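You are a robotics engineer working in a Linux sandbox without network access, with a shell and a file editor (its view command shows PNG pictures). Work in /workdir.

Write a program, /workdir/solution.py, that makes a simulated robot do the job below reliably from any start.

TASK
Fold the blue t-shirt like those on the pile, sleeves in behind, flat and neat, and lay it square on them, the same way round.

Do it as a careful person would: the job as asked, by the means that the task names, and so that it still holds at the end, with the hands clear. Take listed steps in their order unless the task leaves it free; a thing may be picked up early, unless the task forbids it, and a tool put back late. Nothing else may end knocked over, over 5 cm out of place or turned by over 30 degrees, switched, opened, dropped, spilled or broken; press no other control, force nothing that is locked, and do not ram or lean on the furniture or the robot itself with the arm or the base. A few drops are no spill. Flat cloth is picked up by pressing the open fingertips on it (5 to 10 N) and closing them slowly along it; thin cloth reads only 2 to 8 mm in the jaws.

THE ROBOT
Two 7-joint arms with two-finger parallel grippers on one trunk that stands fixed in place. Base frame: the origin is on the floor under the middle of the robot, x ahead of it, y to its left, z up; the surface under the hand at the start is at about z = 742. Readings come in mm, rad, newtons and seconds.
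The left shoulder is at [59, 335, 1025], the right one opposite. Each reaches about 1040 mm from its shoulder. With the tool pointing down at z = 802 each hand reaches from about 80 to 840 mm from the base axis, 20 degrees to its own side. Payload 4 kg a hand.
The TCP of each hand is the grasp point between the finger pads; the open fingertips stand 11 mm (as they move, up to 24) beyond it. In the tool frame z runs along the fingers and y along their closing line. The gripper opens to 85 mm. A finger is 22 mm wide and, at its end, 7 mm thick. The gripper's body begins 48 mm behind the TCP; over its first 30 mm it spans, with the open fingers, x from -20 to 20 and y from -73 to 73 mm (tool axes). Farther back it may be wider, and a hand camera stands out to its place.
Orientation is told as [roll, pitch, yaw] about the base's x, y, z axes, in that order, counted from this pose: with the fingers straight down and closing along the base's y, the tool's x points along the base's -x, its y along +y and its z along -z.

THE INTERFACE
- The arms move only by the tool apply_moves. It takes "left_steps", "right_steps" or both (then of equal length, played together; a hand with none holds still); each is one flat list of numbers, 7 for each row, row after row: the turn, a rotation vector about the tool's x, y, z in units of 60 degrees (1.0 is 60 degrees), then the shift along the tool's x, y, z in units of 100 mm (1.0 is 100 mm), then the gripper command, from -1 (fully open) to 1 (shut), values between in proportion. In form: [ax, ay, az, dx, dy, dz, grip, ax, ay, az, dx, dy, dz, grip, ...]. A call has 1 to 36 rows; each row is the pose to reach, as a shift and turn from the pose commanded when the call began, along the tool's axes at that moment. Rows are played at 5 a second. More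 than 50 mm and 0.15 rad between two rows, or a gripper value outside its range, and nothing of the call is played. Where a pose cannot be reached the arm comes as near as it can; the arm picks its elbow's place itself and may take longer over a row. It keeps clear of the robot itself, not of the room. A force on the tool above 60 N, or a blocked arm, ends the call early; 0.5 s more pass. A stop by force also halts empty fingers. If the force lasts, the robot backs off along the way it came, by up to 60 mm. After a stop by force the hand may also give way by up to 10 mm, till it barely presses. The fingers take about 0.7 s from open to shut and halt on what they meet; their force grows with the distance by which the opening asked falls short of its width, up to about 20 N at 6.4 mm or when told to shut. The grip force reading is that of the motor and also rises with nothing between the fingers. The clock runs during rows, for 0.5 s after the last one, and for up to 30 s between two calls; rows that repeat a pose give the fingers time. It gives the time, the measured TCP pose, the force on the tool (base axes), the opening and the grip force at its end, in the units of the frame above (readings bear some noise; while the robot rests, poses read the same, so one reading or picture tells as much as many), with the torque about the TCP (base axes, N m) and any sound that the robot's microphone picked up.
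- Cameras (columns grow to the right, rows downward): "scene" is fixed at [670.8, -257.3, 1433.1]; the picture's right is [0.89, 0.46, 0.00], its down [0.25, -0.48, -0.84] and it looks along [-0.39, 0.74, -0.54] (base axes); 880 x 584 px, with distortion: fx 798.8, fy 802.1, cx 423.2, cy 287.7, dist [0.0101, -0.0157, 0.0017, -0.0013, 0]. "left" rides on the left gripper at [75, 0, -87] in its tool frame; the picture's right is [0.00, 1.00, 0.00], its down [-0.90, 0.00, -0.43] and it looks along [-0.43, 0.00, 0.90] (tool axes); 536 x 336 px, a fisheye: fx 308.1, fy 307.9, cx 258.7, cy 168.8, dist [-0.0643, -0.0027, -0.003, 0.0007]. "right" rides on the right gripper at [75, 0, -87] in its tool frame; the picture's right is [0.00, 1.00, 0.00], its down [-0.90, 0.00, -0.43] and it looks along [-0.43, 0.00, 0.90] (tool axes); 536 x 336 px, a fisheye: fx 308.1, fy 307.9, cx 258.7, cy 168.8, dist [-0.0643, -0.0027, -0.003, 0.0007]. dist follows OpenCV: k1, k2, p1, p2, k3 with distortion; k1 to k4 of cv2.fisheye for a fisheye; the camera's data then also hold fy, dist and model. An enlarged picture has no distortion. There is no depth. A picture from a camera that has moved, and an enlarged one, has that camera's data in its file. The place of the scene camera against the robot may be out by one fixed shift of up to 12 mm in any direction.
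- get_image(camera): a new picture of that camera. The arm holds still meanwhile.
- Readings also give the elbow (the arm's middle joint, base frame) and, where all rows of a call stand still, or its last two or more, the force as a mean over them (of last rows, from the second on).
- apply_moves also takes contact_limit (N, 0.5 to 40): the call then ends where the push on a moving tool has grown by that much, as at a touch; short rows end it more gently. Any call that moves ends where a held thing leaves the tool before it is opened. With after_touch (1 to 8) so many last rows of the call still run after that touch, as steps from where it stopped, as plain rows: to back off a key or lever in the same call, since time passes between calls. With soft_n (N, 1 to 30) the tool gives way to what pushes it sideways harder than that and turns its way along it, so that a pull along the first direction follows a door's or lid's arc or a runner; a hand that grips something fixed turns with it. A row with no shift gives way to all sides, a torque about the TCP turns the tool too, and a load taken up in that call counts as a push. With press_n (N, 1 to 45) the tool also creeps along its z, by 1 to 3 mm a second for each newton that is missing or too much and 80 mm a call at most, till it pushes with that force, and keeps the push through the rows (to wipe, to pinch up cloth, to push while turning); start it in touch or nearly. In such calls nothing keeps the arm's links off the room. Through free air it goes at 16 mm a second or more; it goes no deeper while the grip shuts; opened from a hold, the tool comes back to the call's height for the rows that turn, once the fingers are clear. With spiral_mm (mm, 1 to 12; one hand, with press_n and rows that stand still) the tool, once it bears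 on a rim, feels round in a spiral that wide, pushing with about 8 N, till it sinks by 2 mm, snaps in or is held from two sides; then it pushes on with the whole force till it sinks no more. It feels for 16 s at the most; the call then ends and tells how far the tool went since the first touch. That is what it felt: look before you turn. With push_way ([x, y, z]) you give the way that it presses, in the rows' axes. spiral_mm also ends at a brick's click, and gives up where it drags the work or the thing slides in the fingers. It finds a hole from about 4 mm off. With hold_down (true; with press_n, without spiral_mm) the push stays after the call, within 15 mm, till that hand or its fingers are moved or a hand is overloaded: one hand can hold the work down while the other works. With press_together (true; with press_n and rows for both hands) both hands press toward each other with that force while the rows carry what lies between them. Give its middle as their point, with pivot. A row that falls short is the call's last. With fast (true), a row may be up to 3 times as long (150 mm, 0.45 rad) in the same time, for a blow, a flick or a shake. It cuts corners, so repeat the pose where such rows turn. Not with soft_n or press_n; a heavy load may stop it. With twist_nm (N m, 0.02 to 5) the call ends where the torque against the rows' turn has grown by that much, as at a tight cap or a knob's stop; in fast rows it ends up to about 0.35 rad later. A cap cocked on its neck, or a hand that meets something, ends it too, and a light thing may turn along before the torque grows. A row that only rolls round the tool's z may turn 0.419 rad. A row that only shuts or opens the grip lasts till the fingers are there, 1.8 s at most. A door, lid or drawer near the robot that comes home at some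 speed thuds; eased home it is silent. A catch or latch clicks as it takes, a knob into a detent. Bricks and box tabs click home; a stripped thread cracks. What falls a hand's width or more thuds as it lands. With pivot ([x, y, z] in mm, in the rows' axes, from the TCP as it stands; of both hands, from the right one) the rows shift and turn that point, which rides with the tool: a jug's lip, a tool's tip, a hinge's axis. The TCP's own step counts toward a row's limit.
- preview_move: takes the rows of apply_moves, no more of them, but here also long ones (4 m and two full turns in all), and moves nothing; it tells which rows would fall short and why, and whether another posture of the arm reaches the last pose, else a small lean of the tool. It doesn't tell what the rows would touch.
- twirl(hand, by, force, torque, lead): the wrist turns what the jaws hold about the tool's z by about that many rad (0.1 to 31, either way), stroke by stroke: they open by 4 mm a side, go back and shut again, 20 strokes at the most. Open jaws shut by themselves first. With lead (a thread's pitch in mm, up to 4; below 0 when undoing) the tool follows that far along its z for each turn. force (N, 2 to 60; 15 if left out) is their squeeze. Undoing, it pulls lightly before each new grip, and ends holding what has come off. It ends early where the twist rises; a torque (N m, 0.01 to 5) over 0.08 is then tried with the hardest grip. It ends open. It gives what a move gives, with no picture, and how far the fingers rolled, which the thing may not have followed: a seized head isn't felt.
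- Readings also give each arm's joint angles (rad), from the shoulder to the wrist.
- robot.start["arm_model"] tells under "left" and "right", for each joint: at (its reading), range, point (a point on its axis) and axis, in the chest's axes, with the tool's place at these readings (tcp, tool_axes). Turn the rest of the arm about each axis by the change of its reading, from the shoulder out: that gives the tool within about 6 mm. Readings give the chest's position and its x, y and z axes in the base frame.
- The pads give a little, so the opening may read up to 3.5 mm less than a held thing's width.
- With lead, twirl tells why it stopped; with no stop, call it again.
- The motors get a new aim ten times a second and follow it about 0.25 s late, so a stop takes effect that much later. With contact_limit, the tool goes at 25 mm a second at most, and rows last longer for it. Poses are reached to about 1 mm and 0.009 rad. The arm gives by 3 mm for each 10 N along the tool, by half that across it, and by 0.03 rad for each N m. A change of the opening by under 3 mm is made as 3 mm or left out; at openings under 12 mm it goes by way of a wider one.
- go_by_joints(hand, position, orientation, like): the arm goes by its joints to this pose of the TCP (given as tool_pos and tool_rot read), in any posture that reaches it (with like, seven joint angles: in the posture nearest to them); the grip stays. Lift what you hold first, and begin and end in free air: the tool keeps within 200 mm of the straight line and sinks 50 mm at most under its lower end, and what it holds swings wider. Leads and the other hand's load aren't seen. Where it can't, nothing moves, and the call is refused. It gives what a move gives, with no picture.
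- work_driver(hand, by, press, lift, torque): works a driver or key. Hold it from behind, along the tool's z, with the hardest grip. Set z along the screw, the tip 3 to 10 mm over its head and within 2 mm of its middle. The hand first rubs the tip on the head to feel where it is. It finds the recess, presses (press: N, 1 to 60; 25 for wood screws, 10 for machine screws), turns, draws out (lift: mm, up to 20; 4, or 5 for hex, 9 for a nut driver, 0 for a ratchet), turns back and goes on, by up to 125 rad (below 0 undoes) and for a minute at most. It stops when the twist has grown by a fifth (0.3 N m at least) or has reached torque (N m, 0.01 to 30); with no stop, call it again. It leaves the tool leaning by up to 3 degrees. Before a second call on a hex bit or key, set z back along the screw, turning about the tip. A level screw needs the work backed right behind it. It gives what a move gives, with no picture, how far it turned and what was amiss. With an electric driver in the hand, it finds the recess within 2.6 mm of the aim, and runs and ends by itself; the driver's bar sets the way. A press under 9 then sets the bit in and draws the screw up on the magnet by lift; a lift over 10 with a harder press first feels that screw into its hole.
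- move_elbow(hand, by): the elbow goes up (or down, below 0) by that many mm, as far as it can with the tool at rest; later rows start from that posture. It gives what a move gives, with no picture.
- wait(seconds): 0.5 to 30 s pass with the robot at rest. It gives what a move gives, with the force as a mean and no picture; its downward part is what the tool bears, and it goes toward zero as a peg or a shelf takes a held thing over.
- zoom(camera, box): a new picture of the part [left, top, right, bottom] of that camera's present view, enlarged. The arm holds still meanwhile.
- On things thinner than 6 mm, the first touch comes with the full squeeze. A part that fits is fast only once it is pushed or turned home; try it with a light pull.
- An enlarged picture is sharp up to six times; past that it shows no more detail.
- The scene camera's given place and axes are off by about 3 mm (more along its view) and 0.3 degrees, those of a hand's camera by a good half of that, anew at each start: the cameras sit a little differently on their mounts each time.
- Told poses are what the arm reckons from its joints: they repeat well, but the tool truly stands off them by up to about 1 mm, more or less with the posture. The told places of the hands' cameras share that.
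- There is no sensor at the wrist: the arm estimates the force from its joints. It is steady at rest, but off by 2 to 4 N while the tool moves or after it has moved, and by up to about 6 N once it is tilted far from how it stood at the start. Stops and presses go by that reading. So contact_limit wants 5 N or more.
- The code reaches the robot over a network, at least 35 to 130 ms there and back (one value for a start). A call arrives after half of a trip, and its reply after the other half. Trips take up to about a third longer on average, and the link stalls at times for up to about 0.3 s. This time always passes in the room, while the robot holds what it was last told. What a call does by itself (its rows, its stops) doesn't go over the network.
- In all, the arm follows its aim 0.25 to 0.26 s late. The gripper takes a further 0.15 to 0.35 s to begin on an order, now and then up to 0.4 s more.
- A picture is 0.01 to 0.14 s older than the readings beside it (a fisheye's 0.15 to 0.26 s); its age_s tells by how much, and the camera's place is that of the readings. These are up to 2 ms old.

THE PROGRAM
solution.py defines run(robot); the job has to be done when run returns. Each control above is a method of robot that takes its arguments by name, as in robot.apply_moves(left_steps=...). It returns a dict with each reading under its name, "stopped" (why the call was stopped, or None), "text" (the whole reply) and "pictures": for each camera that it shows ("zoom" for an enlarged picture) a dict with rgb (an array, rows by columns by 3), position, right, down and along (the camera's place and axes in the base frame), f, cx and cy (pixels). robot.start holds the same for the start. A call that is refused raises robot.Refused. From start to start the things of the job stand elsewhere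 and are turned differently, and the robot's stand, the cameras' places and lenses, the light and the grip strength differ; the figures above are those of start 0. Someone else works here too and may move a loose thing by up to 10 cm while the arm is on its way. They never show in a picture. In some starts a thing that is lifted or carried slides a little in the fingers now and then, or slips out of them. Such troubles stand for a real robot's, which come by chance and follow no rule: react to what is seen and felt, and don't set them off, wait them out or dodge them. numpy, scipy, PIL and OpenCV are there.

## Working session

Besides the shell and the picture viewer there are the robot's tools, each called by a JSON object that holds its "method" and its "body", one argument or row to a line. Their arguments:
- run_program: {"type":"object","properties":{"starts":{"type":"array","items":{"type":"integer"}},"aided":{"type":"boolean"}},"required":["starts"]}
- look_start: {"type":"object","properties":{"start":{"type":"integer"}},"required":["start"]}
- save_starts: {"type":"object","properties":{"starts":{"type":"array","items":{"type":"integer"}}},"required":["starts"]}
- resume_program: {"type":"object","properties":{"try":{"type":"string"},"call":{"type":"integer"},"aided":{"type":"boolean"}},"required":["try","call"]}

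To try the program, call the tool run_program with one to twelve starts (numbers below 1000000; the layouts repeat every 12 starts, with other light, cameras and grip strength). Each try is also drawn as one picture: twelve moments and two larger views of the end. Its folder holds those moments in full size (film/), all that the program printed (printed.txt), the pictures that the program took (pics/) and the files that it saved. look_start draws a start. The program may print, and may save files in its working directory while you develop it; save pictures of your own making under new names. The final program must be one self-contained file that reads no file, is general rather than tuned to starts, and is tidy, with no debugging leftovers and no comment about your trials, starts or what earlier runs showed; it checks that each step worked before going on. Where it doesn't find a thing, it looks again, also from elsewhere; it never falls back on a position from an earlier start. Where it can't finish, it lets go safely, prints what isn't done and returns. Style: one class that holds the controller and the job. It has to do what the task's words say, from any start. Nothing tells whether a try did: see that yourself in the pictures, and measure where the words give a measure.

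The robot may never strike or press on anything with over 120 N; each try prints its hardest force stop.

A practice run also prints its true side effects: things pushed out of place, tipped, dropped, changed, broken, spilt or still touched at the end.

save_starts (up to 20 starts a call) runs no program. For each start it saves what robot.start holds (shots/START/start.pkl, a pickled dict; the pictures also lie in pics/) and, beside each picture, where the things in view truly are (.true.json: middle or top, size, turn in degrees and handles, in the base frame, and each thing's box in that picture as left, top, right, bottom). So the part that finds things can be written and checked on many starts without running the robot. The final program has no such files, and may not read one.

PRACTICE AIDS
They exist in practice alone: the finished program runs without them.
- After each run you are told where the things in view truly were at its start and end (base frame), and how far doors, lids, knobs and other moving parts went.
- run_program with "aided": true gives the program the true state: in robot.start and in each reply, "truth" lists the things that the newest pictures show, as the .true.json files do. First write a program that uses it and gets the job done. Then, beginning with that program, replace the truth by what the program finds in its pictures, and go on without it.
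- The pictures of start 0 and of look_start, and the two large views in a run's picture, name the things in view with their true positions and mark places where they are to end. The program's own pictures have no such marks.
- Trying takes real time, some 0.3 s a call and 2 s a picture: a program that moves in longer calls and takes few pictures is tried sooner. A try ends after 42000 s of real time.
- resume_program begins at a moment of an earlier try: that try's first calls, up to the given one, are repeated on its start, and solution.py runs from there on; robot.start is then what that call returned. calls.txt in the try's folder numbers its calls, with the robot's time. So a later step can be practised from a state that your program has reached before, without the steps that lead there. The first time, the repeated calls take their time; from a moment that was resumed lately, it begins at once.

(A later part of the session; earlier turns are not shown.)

```bash
cd /workdir && wc -l dev/*.py && sed -n 1,330p dev/core.py
```

```text
    97 dev/base.py
    26 dev/cam.py
   168 dev/cloth.py
  1078 dev/core.py
   674 dev/core_v1.py
   905 dev/core_v2.py
    15 dev/e1.py
    64 dev/e2.py
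   117 dev/e3.py
     7 dev/ed.py
    15 dev/fine.py
    62 dev/hooks.py
   121 dev/jit.py
    11 dev/k1.py
    28 dev/kin.py
    54 dev/lab.py
     5 dev/lg.py
    39 dev/mock.py
  1140 dev/prog.py
     4 dev/real.py
    92 dev/rig.py
    13 dev/sheet.py
   223 dev/sim.py
   334 dev/sol_e3.py
     8 dev/strip.py
    18 dev/t1.py
    24 dev/tc.py
    16 dev/tops.py
    10 dev/tt.py
    15 dev/tv.py
    16 dev/tv2.py
    20 dev/x1.py
    11 dev/x2.py
    16 dev/x3.py
  5446 total
"""Folds the loose t-shirt like those on the pile and lays it on them.

The shirt is shaken out and laid face up, and its lower half is turned under. Then it is lifted by one
of its long fold lines and laid on the pile in a zigzag, which tucks both sides and sleeves in behind.

Lengths are in mm and angles in degrees, in the base frame. A hand's pose is the vector
[x, y, z of the fingertips, heading of its camera side, lean towards x, lean towards y, gap].
"""
from collections import Counter

import cv2
import numpy as np
from scipy.ndimage import binary_fill_holes, map_coordinates
from scipy.optimize import minimize
from scipy.spatial.distance import cdist
from scipy.spatial.transform import Rotation

TABLE = 742.0
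HANDS = ("left", "right")
SIDE = {"left": 1, "right": -1}
OTHER = {"left": "right", "right": "left"}
DOWN = np.diag([-1.0, 1.0, -1.0])
UPPER_ARM, FOREARM, HAND = 421.0, 314.0, 334.0
OPEN = 85.0
CORNERS = np.array([(1, 1), (1, -1), (-1, -1), (-1, 1)])
LEANS = 6.0 * np.mgrid[-6:7, -6:7].reshape(2, -1).T

# The top view of the table: the place of its first cell and the size of a cell.
ORIGIN, CELL = np.array([100.0, -1400.0]), 2.5
GRID = ORIGIN + CELL * np.stack(np.mgrid[:440, :1120], -1)

# The spread shirt: half its width, and how far above the hem its parts lie.
HALF_WIDTH = 232.0
CROSS_FOLD, RING, SHOULDER, COLLAR = 316.0, 486.0, 637.0, 675.0
# With its lower half turned under: half its outline, from the fold towards the collar and to one side.
HALVED = np.array([(0, 0), (0, 232), (80, 285), (190, 350), (290, 210), (360, 76)], float)
LANE = 820.0  # how far the shirt is trailed out
LAST_START, LAST_STEP = 720.0, 1000.0  # seconds after which it is no longer folded anew, or at all


class Trouble(Exception):
    """A step did not work out; the job goes on from a fresh look."""


def unit(v):
    return np.asarray(v, float) / (np.linalg.norm(v) + 1e-9)


def way(angle):
    return np.stack([np.cos(np.radians(angle)), np.sin(np.radians(angle))], -1)


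def bearing(v):
    return np.degrees(np.arctan2(v[1], v[0]))


def wrap(angle, period=360):
    return (angle + period / 2) % period - period / 2


def axes(angle):
    """Rows: the direction `angle` and the one to its left."""
    return np.stack([way(angle), way(angle + 90)], -2)


def excess(value):
    return np.maximum(value, 0)


def pose(xy=None, z=None, heading=None, lean=None, gap=None):
    """A pose in which whatever is left out stays as it was."""
    xy, lean = ((None, None) if v is None else v for v in (xy, lean))
    return np.array([*xy, z, heading, *lean, gap], float)


def finger_length(gap):
    """How far the fingertips stand beyond the TCP."""
    return np.sqrt(57.15 ** 2 - (gap / 2 - 5) ** 2) - 32.4


def fingers_for(lean):
    """The direction of the fingers at one or more leans."""
    size = np.radians(np.linalg.norm(lean, axis=-1, keepdims=True))
    return np.concatenate([np.radians(lean) * np.sinc(size / np.pi), -np.cos(size)], -1)


def disc(radius):
    size = 2 * round(radius / CELL) + 1
    return cv2.getStructuringElement(cv2.MORPH_ELLIPSE, (size, size))


def grown(mask, radius):
    change = cv2.dilate if radius > 0 else cv2.erode
    return change(mask.astype(np.uint8), disc(abs(radius))) > 0


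def blobs(mask, least=2500):
    """The connected parts of a top view that cover `least` square mm, largest first."""
    count, labels, stats, _ = cv2.connectedComponentsWithStats(mask.astype(np.uint8))
    order = sorted(range(1, count), key=lambda i: -stats[i, cv2.CC_STAT_AREA])
    return [labels == i for i in order if stats[i, cv2.CC_STAT_AREA] * CELL ** 2 > least]


def largest(mask, name):
    found = blobs(mask)
    if not found:
        raise Trouble(f"{name} is not in view")
    return found[0]


def area(mask):
    return mask.sum() * CELL ** 2


def rim(mask):
    found, _ = cv2.findContours(mask.astype(np.uint8), cv2.RETR_EXTERNAL, cv2.CHAIN_APPROX_NONE)
    return ORIGIN + CELL * max(found, key=len)[:, 0, ::-1]


def drawn(polygon):
    cells = np.round((polygon - ORIGIN) / CELL)[:, ::-1].astype(np.int32)
    return cv2.fillPoly(np.zeros(GRID.shape[:2], np.uint8), [cells], 1) > 0


def box(centre, angle, size):
    return drawn(centre + CORNERS * size / 2 @ axes(angle))


def depth_in(mask):
    """A function that tells how far points lie inside a shape; outside it is negative."""
    inside, outside = (cv2.distanceTransform(m.astype(np.uint8), cv2.DIST_L2, 5) for m in (mask, ~mask))
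    field = CELL * (inside - outside)
    return lambda points: map_coordinates(field, ((points - ORIGIN) / CELL).T, order=1, mode="nearest")


def descend(cost, start, step, rounds):
    simplex = np.vstack([start, start + np.diag(step)])
    return minimize(cost, start, method="Nelder-Mead",
                    options={"initial_simplex": simplex, "maxiter": rounds, "xatol": 0.2, "fatol": 1e-3})


def hull(points):
    return drawn(cv2.convexHull(np.float32(points))[:, 0])


def corner(mask, point):
    """Where to pinch the corner of a shape at `point`, and the bearing of its inside."""
    points = GRID[mask]
    inward = unit(points[np.linalg.norm(points - point, axis=1) < 45].mean(0) - point)
    return point + 13 * inward, bearing(inward)


def fit_end(shape, depth, angles=range(0, 360, 10)):
    """Lays a square end of the shirt, with its sides as far as `depth`, on the rim of a shape.

    Returns the middle of the end, the bearing into the shirt, the step to its left side and the mean miss.
    """
    inside, points = depth_in(shape), rim(shape)
    own = np.vstack([np.linspace((0, -0.9), (0, 0.9), 14), *(np.linspace((20, s), (depth, s), 9) for s in (1, -1))])

    def across(p):
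        return p[4] * way(p[2] + 90 + p[3])

    def miss(p):
        return np.minimum(np.abs(inside(p[:2] + own @ [way(p[2]), across(p)])), 30).mean()

    def cost(p):
        return miss(p) + (p[3] / 6) ** 2 + ((p[4] - HALF_WIDTH) / 14) ** 2

    starts = []
    for angle in angles:
        along, aside = axes(angle) @ points.T
        aside = aside[along < along.min() + 0.6 * depth + 20]
        starts.append(np.r_[(along.min() + 8, (aside.min() + aside.max()) / 2) @ axes(angle), angle, 0, HALF_WIDTH])
    rough = min((descend(cost, s, [12, 12, 4, 2, 6], 80) for s in sorted(starts, key=cost)[:4]), key=lambda r: r.fun)
    best = descend(cost, rough.x, [4, 4, 1, 1, 3], 150).x
    return best[:2], wrap(best[2]), across(best), miss(best)


def top_view(picture, z):
    """A fisheye picture as seen from above at height z, and which cells of that it shows."""
    rgb = picture["rgb"]
    rays = np.dstack([GRID, np.full(GRID.shape[:2], z)]) - picture["position"]
    x, y, depth = (rays.astype(np.float32) @ np.float32(picture[k]) for k in ("right", "down", "along"))
    radius = np.hypot(x, y) + 1e-6
    angle = np.arctan2(radius, depth)
    scale = angle * np.polyval(np.float32([*picture["dist"][::-1], 1]), angle ** 2) / radius
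    column = np.float32(np.where(angle < 1.2, picture["cx"] + picture["f"] * x * scale, -9))
    row = np.float32(picture["cy"] + picture["fy"] * y * scale)
    fingers = (rgb.max(2) < 70) & ~is_blue(rgb)
    fingers[:int(0.58 * len(rgb))] = False
    fingers = cv2.morphologyEx(fingers.astype(np.uint8), cv2.MORPH_OPEN, np.ones((5, 5)))
    fingers = cv2.morphologyEx(fingers, cv2.MORPH_CLOSE, np.ones((11, 11)))
    clear = 255 - 255 * cv2.dilate(fingers, np.ones((9, 9)))
    return (cv2.remap(rgb, column, row, cv2.INTER_LINEAR).astype(np.float32),
            cv2.remap(clear, column, row, cv2.INTER_LINEAR) == 255)


def is_blue(rgb):
    red, _, blue = np.moveaxis(np.float32(rgb), -1, 0)
    return blue - red > 0.06 * (blue + red) + 4


def print_in(rgb, seen):
    """The yellow and the pale cells of a top view, judged against the table and the cloth in it."""
    red, green, blue = np.moveaxis(rgb, -1, 0)
    cloth = seen & is_blue(rgb)
    bright = seen & ~cloth & (green > 90) & (green > 0.7 * red)
    if not cloth.any() or not bright.any():
        return cloth & False, cloth & False
    yellow = bright & (blue < 0.8 * np.median(blue[bright] / green[bright]) * green)
    return yellow, seen & ~yellow & (red > 1.4 * np.median(red[cloth]) + 30)


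def read_print(ring, pale):
    """The middle of the ring and, from the line of text below it, the bearing of the collar; or None."""
    found = blobs(ring, 2300)
    if not found:
        return None
    centre = GRID[found[0]].mean(0)
    text = GRID[pale] - centre
    text = text[np.abs(np.linalg.norm(text, axis=1) - 85) < 40]
    for _ in range(2):
        if len(text) * CELL ** 2 < 1200:
            return None
        along, across = np.linalg.svd(text - text.mean(0), full_matrices=False)[2]
        text = text[np.abs(text @ across - np.median(text @ across)) < 22]
    if np.ptp(text @ along) < 140:
        return None
    return centre, bearing(-across * np.sign(text.mean(0) @ across))


class Folder:
    def __init__(self, robot):
        self.robot = robot
        self.reading = robot.start
        chest = np.array(robot.start["chest position"])
        self.shoulder = {h: chest + [60, 330 * SIDE[h], 0] for h in HANDS}
        self.pose, self.frame = {}, {}
        self.table = np.ones(GRID.shape[:2], bool)
        self.near, self.far, self.right, self.left = 200.0, 950.0, -750.0, 750.0
        self.pile, self.pile_angle, self.home = None, 0.0, None
        self.size, self.top = np.array([350.0, 275.0]), TABLE + 35
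        self.side = 1  # on which side of the pile the shirt is spread
        self.middle = self.view = 0.0  # the y at which it is spread, and at which it was last put down
        self.tries = Counter()
        self.chance = np.random.default_rng(0)

    # ------------------------------------------------------------------ moving

    def arm_line(self, hand, point, fingers):
        """Elbow and wrist of an arm with its fingertips at `point`, and whether it can stand so."""
        wrist = point - HAND * fingers - self.shoulder[hand]
        span, level = np.linalg.norm(wrist, axis=-1), np.hypot(wrist[..., 0], wrist[..., 1])
        bend = (span ** 2 + FOREARM ** 2 - UPPER_ARM ** 2) / (2 * span * FOREARM)
        rise = np.arctan2(wrist[..., 2], level) - np.arccos(np.clip(bend, -1, 1))
        forearm = np.stack([*(wrist[..., :2].T * np.cos(rise) / level), np.sin(rise)], -1)
        good = (span > 290) & (span < 712) & (level > 150) & (np.sum(forearm * fingers, axis=-1) > -0.28)
        wrist = wrist + self.shoulder[hand]
        return wrist - FOREARM * forearm, wrist, good

    def reaching_lean(self, hand, p):
        """The lean of a pose, changed towards or away from the shoulder as far as the arm needs."""
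        leans = p[4:6] + np.array(sorted(np.arange(-45.0, 100), key=abs))[:, None] * self.outward(hand, p)
        good = self.arm_line(hand, p[:3], fingers_for(leans))[2]
        if not good.any():
            raise Trouble(f"the {hand} hand cannot reach {np.round(p[:3])}")
        return leans[np.argmax(good)]

    def arm_points(self, hand, p):
        """Points along the middle of an arm, from its post to its hand and camera."""
        fingers = fingers_for(self.reaching_lean(hand, p))
        elbow, wrist, _ = self.arm_line(hand, p[:3], fingers)
        camera = p[:3] - 110 * fingers + [*(60 * way(p[3])), 0]
        joints = [self.shoulder[hand] - [0, 0, 280], self.shoulder[hand], elbow, wrist, p[:3] - 90 * fingers, camera]
        return np.vstack([np.linspace(a, b, 7) for a, b in zip(joints, joints[1:])])

    def easy_lean(self, hand, point, other_arm):
        """The least lean that keeps the elbow ahead of the shoulder and the wrist off the other arm's points."""
        leans = LEANS + self.reaching_lean(hand, np.r_[point, 0, 0, 0])
        elbow, wrist, good = self.arm_line(hand, point, fingers_for(leans))
        ahead = (elbow - self.shoulder[hand])[:, :2] @ self.outward(hand, point)
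        room = np.min([cdist(p, other_arm).min(1) for p in (elbow, wrist, (wrist + point) / 2)], axis=0)
        cost = np.linalg.norm(LEANS, axis=1) + 0.4 * excess(80 - ahead) + 0.7 * excess(175 - room)
        return leans[np.argmin(np.where(good, cost, np.inf))]

    def strain(self, places, reach):
        """How awkward it is to have the hands at these places: far out, close in, or under the other arm."""
        total = 0
        for hand, xy in places.items():
            distance = np.linalg.norm(xy - self.shoulder[hand][:2], axis=-1)
            own, arm = (p - self.shoulder[OTHER[hand]][:2] for p in (xy, places[OTHER[hand]]))
            share = np.clip((own * arm).sum(-1) / (arm * arm).sum(-1), 0, 1)
            room = np.linalg.norm(own - share[..., None] * arm, axis=-1)
            total = total + excess(distance - reach) + excess(180 - distance) + excess(200 - room)
        return total

    def outward(self, hand, xy):
        return unit(xy[:2] - self.shoulder[hand][:2])

    def tool_frame(self, hand, p):
        lean = self.reaching_lean(hand, p)
        turn = (Rotation.from_rotvec([lean[1], -lean[0], 0], degrees=True)
                * Rotation.from_euler("z", p[3] + 180, degrees=True)).as_matrix() @ DOWN
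        return p[:3] - finger_length(p[6]) * turn[:, 2], turn

    def take_pose_from_reading(self, hand, gap):
        tcp = np.array(self.reading[hand + "_tool_pos"])
        turn = Rotation.from_euler("xyz", self.reading[hand + "_tool_rot"]).as_matrix() @ DOWN
        lean = unit(turn[:2, 2]) * np.degrees(np.arccos(np.clip(-turn[2, 2], -1, 1)))
        upright = Rotation.from_rotvec([-lean[1], lean[0], 0], degrees=True).as_matrix() @ turn
        out = bearing(self.outward(hand, tcp))
        heading = out + wrap(bearing(upright[:, 0]) - out)
        self.frame[hand] = tcp, turn
        self.pose[hand] = np.array([*(tcp + finger_length(gap) * turn[:, 2]), heading, *lean, gap])

    def rows_for(self, start, end, speed, least):
        """Tool frames and gaps, at even times, along the straight way between poses."""
        def at(share):
            poses = {h: start[h] + share * (end[h] - start[h]) for h in start}
            return {h: (*self.tool_frame(h, p), p[6]) for h, p in poses.items()}

        shares = np.linspace(0, 1, 13)
        samples = [at(share) for share in shares]
        effort = np.cumsum([0] + [
            max(max(np.linalg.norm(a[h][0] - b[h][0]) / speed,
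                    Rotation.from_matrix(a[h][1].T @ b[h][1]).magnitude() / 1.1, 1e-3) for h in a)
            for a, b in zip(samples, samples[1:])])
        count = max(least, int(np.ceil(5 * effort[-1] - 0.1)))
        return [at(s) for s in np.interp(np.arange(1, count + 1) / count * effort[-1], effort, shares)]
```

```bash
cd /workdir && sed -n 330,720p dev/core.py
```

```text
        return [at(s) for s in np.interp(np.arange(1, count + 1) / count * effort[-1], effort, shares)]

    def attempt(self, *legs, speed=400.0, **options):
        """Plays legs, each {hand: pose} with an optional "speed" and least number of "rows".

        Returns whether all of it was played.
        """
        now = {h: self.pose[h] for h in HANDS if any(h in leg for leg in legs)}
        rows = []
        for leg in legs:
            goal = {h: np.where(np.isnan(leg.get(h, pose())), p, leg.get(h, p)) for h, p in now.items()}
            rows += self.rows_for(now, goal, leg.get("speed", speed), leg.get("rows", 1))
            now = goal
        if all(np.allclose(now[h], self.pose[h]) for h in now) and len(rows) == 1:
            return True
        for first in range(0, len(rows), 36):
            steps = dict(options)
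            for hand in now:
                tcps, turns, gaps = map(np.array, zip(*(row[hand] for row in rows[first:first + 36])))
                tcp, turn = self.frame[hand]
                turned = Rotation.from_matrix([np.eye(3), *(turn.T @ turns)])
                if (np.linalg.norm(np.diff([tcp, *tcps], axis=0), axis=1).max() > 49
                        or (turned[:-1].inv() * turned[1:]).magnitude().max() > 0.145):
                    steps["fast"] = True
                steps[hand + "_steps"] = np.c_[turned[1:].as_rotvec(degrees=True) / 60, (tcps - tcp) @ turn / 100,
                                               np.clip(1 - 2 * gaps / OPEN, -1, 1)].ravel().tolist()
                self.frame[hand] = tcps[-1], turns[-1]
            self.reading = self.robot.apply_moves(**steps)
            if self.reading["stopped"] or any("reach" in key for key in self.reading):
                for hand in now:
                    self.take_pose_from_reading(hand, rows[first][hand][2])
                return False
        self.pose.update(now)
        return True

    def move(self, *legs, **options):
        if not self.attempt(*legs, **options):
            raise Trouble(self.reading["stopped"] or "an arm fell short of its pose")

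    def carry(self, hands, *legs, **options):
        """A move in which these hands must keep hold of the cloth."""
        self.move(*legs, **options)
        if not all(self.holds(h) for h in hands):
            raise Trouble("the shirt slipped out of the fingers")

    def holds(self, hand):
        return self.reading[hand + "_width"] > 0.7

    def lookout(self, y, depth=330.0):
        """A pose whose camera sees, clear of the fingers, the table around `depth` behind its near edge."""
        x = self.near + depth
        stand = max(320 + 0.37 * x, 455)
        return pose((stand, y), 1260, 0, (15.5 + bearing((630, x - stand - 50)), 0), OPEN)

    def lookouts(self, y):
        """A leg to poses from which the two hands between them see the table's whole depth around y."""
        y = np.clip(y, -500, 500)
        return {"left": self.lookout(y + 190, 205), "right": self.lookout(y - 190, 520)}

    def out_of_the_way(self, hand, y):
        """A leg that takes a hand, if it is free, to its own side of the place y."""
        idle = self.pose[hand][6] > 10 and SIDE[hand] * (self.pose[hand][1] - y) < 380
        return {hand: self.lookout(y + SIDE[hand] * 420)} if idle else {}

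    def take_up_posture(self, hand):
        """Goes by the joints to a lookout on the hand's own side, with the elbow up and the wrist in mid range."""
        other = self.reading[OTHER[hand] + "_tool_pos"][1]
        y = SIDE[hand] * max(SIDE[hand] * other + 380, 190) if OTHER[hand] in self.pose else SIDE[hand] * 400
        tcp, turn = self.tool_frame(hand, self.lookout(y))
        self.reading = self.robot.go_by_joints(
            hand=hand, position=tcp.tolist(), orientation=Rotation.from_matrix(turn @ DOWN).as_euler("xyz").tolist(),
            like=[np.radians(bearing(self.outward(hand, tcp))), 0.3, 0.0, 0.8, 0.0, 1.7, 0.0])
        self.take_pose_from_reading(hand, self.reading[hand + "_width"])

    def twisted(self, hand):
        joints = self.reading[hand + "_joint angles"]
        heading = np.radians(bearing(self.outward(hand, self.pose[hand])))
        return abs(joints[0] - heading) > 1.3 or abs(joints[2]) > 1.3 or abs(joints[4]) > 1.6

    def stand_back(self, leg):
        """Moves the empty hands, and unwinds an arm that has got twisted."""
        arrived = self.attempt(leg)
        twisted = [h for h in leg if self.twisted(h)] or ([] if arrived else list(leg))
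        for hand in twisted:
            self.take_up_posture(hand)
        if twisted:
            self.move(leg)

    def touching_poses(self, hand, xy, heading, z, give, turn):
        """Poses with both fingertips level at height z, closing across `heading`, each with its awkwardness."""
        out, sizes, found = bearing(self.outward(hand, xy)), np.arange(-48.0, 49, 4), []
        for skew in np.linspace(-give, give, 7) if give else (0,):
            for own in out + wrap(heading + skew + np.array([0, 180]) - out):
                twist = max(abs(own - out), abs(own + turn))
                if twist < 163:
                    good = self.arm_line(hand, np.array([*xy, z + 15]), fingers_for(sizes[:, None] * way(own)))[2]
                    cost = 25 * (skew / max(give, 1)) ** 2 + 0.3 * excess(twist - 90)
                    found += [(cost + abs(s), pose(xy, z + 11 * np.sin(np.radians(abs(s))), own, s * way(own)))
                              for s in sorted(sizes[good], key=abs)[:7]]
        return sorted(found, key=lambda f: f[0])[:70]

    def touching(self, places, z=TABLE, give=70, turn=0.0):
        """The easiest poses in which hands touch their places, each (xy, heading), clear of each other.

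        The headings may be off by `give`; `turn` is what the hands will turn by later. None if there are none.
        """
        choices = [self.touching_poses(h, *p, z, give, turn) for h, p in places.items()]
        if not all(choices):
            return None
        if len(places) == 1:
            return {h: choices[0][0][1] for h in places}
        first, second = (np.array([self.arm_points(h, p) for _, p in c]) for h, c in zip(places, choices))
        gaps = cdist(np.vstack(first), np.vstack(second)).reshape(*first.shape[:2], *second.shape[:2]).min((1, 3))
        cost = np.add.outer(*([c for c, _ in choice] for choice in choices)) + excess(175 - gaps)
        best = np.unravel_index(np.argmin(cost), cost.shape)
        return {h: c[i][1] for h, c, i in zip(places, choices, best)} if gaps[best] > 115 else None

    def pair(self, left, right, facing=0.0, give=70):
        """Poses for pinching two places whose line is then turned to run across the direction `facing`."""
        now = wrap(bearing(left[0] - right[0]) - 90)
        if abs(now) > 110:
            return None
        return self.touching({"left": left, "right": right}, give=give, turn=facing - now)

    def pinch(self, places, gap=40.0, over=100.0, stages=1):
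        """Presses the open fingertips on the cloth at these poses and shuts them along it."""
        if places is None:
            raise Trouble("the cloth is out of reach")
        above = {h: pose(p[:2], p[2] + over, p[3], p[4:6], gap) for h, p in places.items()}
        for hand, p in places.items():
            above = {**self.out_of_the_way(OTHER[hand], p[1]), **above}
        self.move(above, {h: pose(z=p[2] + 42) for h, p in places.items()})
        self.attempt({h: pose(z=p[2] + 12) for h, p in places.items()}, contact_limit=15)
        if any(self.pose[h][2] > p[2] + 26 for h, p in places.items()):
            raise Trouble("the fingers did not get down to the cloth")
        self.move({**{h: pose(z=p[2] - 1) for h, p in places.items()}, "rows": 2})
        for _ in range(8):
            push = {h: self.reading[h + "_wrist_force"][2] for h in places}
            wrong = {h: f for h, f in push.items() if not 4.5 < f < 15}
            if not wrong:
                break
            self.move({h: pose(z=self.pose[h][2] + np.clip(0.35 * (f - 8), -3, 8)) for h, f in wrong.items()})
        self.move(*({h: pose(gap=g) for h in places} for g in np.linspace(gap, 0, stages + 1)[1:]),
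                  {**{h: pose(z=self.pose[h][2] + 10) for h in places}, "rows": 2})
        if not all(self.holds(h) for h in places):
            raise Trouble("a pinch came up empty")

    def let_go(self, hands, brush=(0, 0)):
        """Opens the fingers, brushes over the pinched ridge to lay it flat, and rises."""
        self.move({h: pose(gap=26) for h in hands},
                  {**{h: pose(self.pose[h][:2] + brush, self.pose[h][2] + 2) for h in hands}, "speed": 100},
                  {h: pose(z=self.pose[h][2] + 140) for h in hands})

    def recover(self):
        """Puts down whatever is held, on the free part of the table, and takes the arms back."""
        for hand in HANDS:
            if hand not in self.pose:
                self.take_up_posture(hand)
            self.take_pose_from_reading(hand, self.pose[hand][6])
        holding = [h for h in HANDS if self.pose[h][6] < 10 and self.holds(h)]
        if holding:
            self.view = self.side * max(self.side * self.middle, self.pile_edge(self.pile, self.pile_angle) + 280)
            holding = sorted(holding, key=lambda h: -SIDE[h] * self.view)[:1]
        self.attempt({h: pose(z=max(self.pose[h][2], TABLE + 250), gap=0 if h in holding else OPEN) for h in HANDS})
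        for hand in holding:
            self.attempt({**self.out_of_the_way(OTHER[hand], self.pose[hand][1]), hand: pose(z=TABLE + 650)})
            self.attempt({**self.out_of_the_way(OTHER[hand], self.view),
                          hand: pose((self.near + 350, self.view), TABLE + 780, lean=(0, 0))}, {hand: pose(z=TABLE + 130)})
            self.attempt({hand: pose(gap=OPEN)}, {hand: pose(z=self.pose[hand][2] + 100)})
        self.stand_back(self.lookouts(self.view))

    # ------------------------------------------------------------------ seeing

    def pictures(self, hands=HANDS):
        """Pictures from the hands' cameras, once the arms have come to rest."""
        self.reading = self.robot.wait(seconds=0.5)
        return [self.robot.get_image(camera=h)["pictures"][h] for h in hands]

    def cloth_in(self, pictures, z=TABLE + 3):
        """The cells that every picture which shows them shows as cloth, and the yellow and pale ones of them."""
        views = [top_view(p, z) for p in pictures]
        ring, pale = np.any([print_in(*view) for view in views], axis=0)
        cloth = np.any([seen for _, seen in views], axis=0) & self.table
        for rgb, seen in views:
            cloth &= is_blue(rgb) | ~seen
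        cloth = grown(grown(cloth, -3), 3)
        ring = grown(grown(ring & grown(cloth, 30), -4), 4)
        cloth = binary_fill_holes(grown(grown(cloth | ring, 8), -8))
        return cloth, ring, pale & grown(cloth, -12)

    def find_table(self, pictures):
        """The table is the large plain surface ahead, beyond the last step in shade; its sides run along x and y."""
        views = [top_view(p, TABLE) for p in pictures]
        ahead = box((550, 0), 0, (350, 400))
        plain = np.zeros_like(ahead)
        for rgb, seen in views:
            tint = rgb / (rgb.sum(2, keepdims=True) + 1)
            sample = ahead & seen & ~is_blue(rgb)
            plain |= (seen & (np.abs(tint - np.median(tint[sample], axis=0)).sum(2) < 0.07)
                      & (rgb.sum(2) > 0.5 * np.median(rgb[sample].sum(1))))
        top = largest(grown(grown(plain, -15), 15), "the table")
        rows, columns = (np.flatnonzero(n > 0.3 * n.max()) for n in (top.sum(1), top[120:].sum(0)))
        shades = np.hstack([np.where(seen & ~is_blue(rgb), np.log(rgb.sum(2) + 30), np.nan)[:150, columns]
                            for rgb, seen in views])
        step = np.abs(shades[6:] - shades[:-6])
        rims = np.flatnonzero((step > 0.08).sum(1) > 0.6 * np.isfinite(step).sum(1) + 10) - 2
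        self.near, self.right = GRID[max(rows[0], 30, *rims), columns[0]]
        self.far, self.left = GRID[rows[-1], columns[-1]]
        self.table = np.zeros_like(top)
        self.table[:rows[-1], columns[0] - 4:columns[-1] + 5] = True

    def fit_pile(self, cloth, starts, free_size=False, tolerance=7):
        """Lays the pile's rectangle on the edges of the cloth, passing over whatever lies against it."""
        depth, along = depth_in(cloth), np.linspace(-0.4, 0.4, 12)[:, None]
        edges = np.vstack([along * [1, 0] + [0, 0.5], along * [1, 0] - [0, 0.5], along * [0, 1] - [0.5, 0],
                           [(0.5, 0.26), (0.5, -0.26)] * 3])

        def cost(p):
            d = depth(p[:2] + edges * (p[3:] if free_size else self.size) @ axes(p[2]))
            return np.mean(np.where(d < 0, -d, np.minimum(d, 12)))

        rough = min((descend(cost, np.r_[s, self.size][:3 + 2 * free_size], [20, 20, 6, 8, 8][:3 + 2 * free_size], 60)
                     for s in starts), key=lambda r: r.fun)
        best = descend(cost, rough.x, np.full(len(rough.x), 4.0), 200)
        if best.fun > tolerance:
            raise Trouble("the pile is not in view")
        self.pile, self.pile_angle = best.x[:2], best.x[2]
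        if free_size:
            self.size = best.x[3:]

    def find_pile(self, pictures):
        """The pile is the rectangle of cloth with the print near its middle."""
        cloth, ring, _ = self.cloth_in(pictures, self.top)
        centres = [GRID[b].mean(0) for b in blobs(grown(ring, 10), 2000)]
        if not centres:
            raise Trouble("the pile is not in view")
        self.fit_pile(cloth, [(*c, a) for c in centres for a in (-30, 0, 30)], tolerance=11)

    def over_pile(self, shift=0.0):
        """A picture from above the pile."""
        hand, y = "left" if self.pile[1] > 0 else "right", self.pile[1] + shift
        self.stand_back({hand: self.lookout(y, self.pile[0] + 15 - self.near), **self.out_of_the_way(OTHER[hand], y)})
        return self.pictures([hand])[0]

    def height_of_pile(self, pictures):
        """The height at which two pictures of the pile agree best."""
        inside = box(self.pile, self.pile_angle, self.size - 50)

        def mismatch(z):
            (a, seen_a), (b, seen_b) = (top_view(p, z) for p in pictures)
            both = inside & seen_a & seen_b
            return np.abs(a - b)[both].mean() if both.any() else np.inf

        rough = min(TABLE + np.arange(10, 120, 10), key=mismatch)
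        return min(rough + np.arange(-6, 7, 3), key=mismatch)

    def measure_pile(self):
        """Height, size and place of the pile, from two views of it."""
        pictures = [self.over_pile(shift) for shift in (-90, 90)]
        self.find_pile(pictures)
        self.top = self.height_of_pile(pictures)
        self.fit_pile(self.cloth_in(pictures, self.top)[0], [(*self.pile, self.pile_angle)], free_size=True)

    def locate_pile(self, pushed=False):
        """Brings the pile's place up to date; where someone else has moved it, it is to end up there."""
        before = self.pile
        cloth = self.cloth_in([self.over_pile()], self.top)[0]
        shifts = [(0, 0), *(70 * way(a) for a in range(0, 360, 60))]
        try:
            self.fit_pile(cloth, [(*(self.pile + s), self.pile_angle) for s in shifts], tolerance=9)
        except Trouble:
            self.survey(self.find_pile)
        if not pushed and np.linalg.norm(self.pile - before) > 30:
            self.home = self.home[0] + self.pile - before, self.home[1]

    def survey(self, find):
        """Looks at the table from more and more places until `find` succeeds with the pictures."""
        pictures = []
        for leg in (self.lookouts(0), {h: self.lookout(600 * SIDE[h]) for h in HANDS},
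                    {"left": self.lookout(200, 520), "right": self.lookout(-200, 205)}):
            self.stand_back(leg)
            pictures += self.pictures()
            try:
                return find(pictures)
            except Trouble:
                continue
        raise Trouble("the pile is nowhere to be seen")

    def pile_shadow(self, pictures):
        """The cells of the table that the pile covers or hides."""
        corners = self.pile + CORNERS * (self.size + 24) / 2 @ axes(self.pile_angle)
        eyes = [p["position"] for p in pictures]
        return hull(np.vstack([corners, *(e[:2] + (corners - e[:2]) * (e[2] - TABLE) / (e[2] - self.top) for e in eyes)]))

    def see_shirt(self, hands=HANDS):
        """The loose shirt's shape on the table, whether any of its ring shows, and its print if all of that does."""
        pictures = self.pictures(hands)
        cloth, ring, pale = self.cloth_in(pictures)
        shape = largest(cloth & ~self.pile_shadow(pictures), "the shirt")
        return shape, area(ring & shape) > 500, read_print(ring & shape, pale & shape)

    def find_shirt(self):
        """Like see_shirt, from over the shirt, which is searched for along the table; None if it is not there."""
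        places = [self.view, self.middle + 350, self.middle - 350]
        for _ in range(5):
            if not places:
                break
            self.view = np.clip(places.pop(0), -500, 500)
            self.stand_back(self.lookouts(self.view))
            try:
                found = self.see_shirt()
            except Trouble:
                continue
            y = np.clip(GRID[found[0]][:, 1].mean(), -500, 500)
            if abs(y - self.view) < 260:
                return found
            places.insert(0, y)
        return None

    def set_up(self):
        """Finds the table and the pile, and on which side of the pile there is more room."""
        def find(pictures):
            self.find_table(pictures)
            self.find_pile(pictures)
            self.measure_pile()

        for hand in HANDS:
            if hand not in self.pose:
                self.take_up_posture(hand)
        self.survey(find)
        self.side = 1 if self.pile[1] < (self.left + self.right) / 2 else -1
        self.home = self.pile, self.pile_angle
        self.middle = self.view = self.side * self.work_line(*self.home)

    # ------------------------------------------------------------------ moving the pile

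    def pile_edge(self, pile, angle):
        """How far a pile at these places reaches towards the side on which the shirt is spread."""
        return self.side * pile[..., 1] + np.abs(axes(angle)[..., 1]) @ self.size / 2

    def table_edge(self):
        return self.left if self.side > 0 else -self.right

    def work_line(self, pile, angle):
        """How far towards its side the middle of the spread shirt lies, with the pile at these places."""
        return np.maximum(self.pile_edge(pile, angle) + 435, min(0, self.table_edge() - 440))

    def crowding(self, pile, angle):
        """How much a pile at these places is in the way of spreading the shirt."""
        line = self.work_line(pile, angle)
        return 5 * excess(line - 490) + 10 * excess(line + 410 - self.table_edge())

    def awkwardness(self, pile, angle):
        """How hard it is to lay the shirt on a pile at these places."""
        ends = self.long_fold() - ((COLLAR - CROSS_FOLD) / 2, 0)
        inner, outer = (self.hands_at(*(pile + end * (1, s) @ axes(angle) for end in ends)) for s in (1, -1))
        return (2 * self.strain(inner, 770) + 4 * self.strain(outer, 975)
                + 3 * excess(self.pile_edge(pile, angle) + 440 - self.table_edge()))

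    def displacement(self, pile, angle):
        """How far a pile at these places is out of its own."""
        distance = np.linalg.norm(pile - self.home[0], axis=-1)
        return 3 * excess(distance - 12) + 5 * excess(np.abs(angle - self.home[1]) - 5)

    def push_path(self, way_round, length, turn, share):
        """The pile's place and angle, and the place of the fingers, part of the way along pushes."""
        angle = self.pile_angle + share * turn
        pile = self.pile + (share * length * way(way_round + (self.pile_angle + angle) / 2).T).T
        return pile, angle, pile - ((self.size[way_round // 90 % 2] / 2 + 10) * way(way_round + angle).T).T

    def best_push(self, cost):
        """The push (way round the pile, length and turn) that lowers the cost of its place most, or None."""
        pushes = way_round, length, turn = np.mgrid[0:360:90, 20:520:10, -30:31:3].reshape(3, -1)
        pile, angle, end = self.push_path(*pushes, 1)
        start = self.push_path(*pushes, 0)[2] - 35 * way(way_round + self.pile_angle)
        reach = np.min([np.maximum(*(np.linalg.norm(p - s[:2], axis=1) for p in (start, end)))
                        for s in self.shoulder.values()], axis=0)
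        off_table = excess((self.near + 160, self.right + 130) - pile) + excess(pile - (self.far - 200, self.left - 130))
        total = (cost(pile, angle) + 45 + 0.1 * length + 0.5 * np.abs(turn) + 0.5 * excess(reach - 720)
                 + 20 * off_table.sum(1) + np.where((np.abs(turn) > 0.11 * length) | (reach > 850), np.inf, 0))
        best = np.argmin(total)
        return pushes[:, best] if total[best] < cost(self.pile, self.pile_angle) else None

    def push_pile(self, push):
        """Slides the pile along an arc, with the open fingers flat against its side."""
        piles, angles, path = self.push_path(*push, np.linspace(0, 1, 5))
        normals = angles + push[0]
        hand = min(HANDS, key=lambda h: np.linalg.norm(path - self.shoulder[h][:2], axis=1).max())
        out = bearing(self.outward(hand, path[2]))
        headings = normals - normals[2] + out + wrap(normals[2] - out, 180)
        ahead = way(normals)
```

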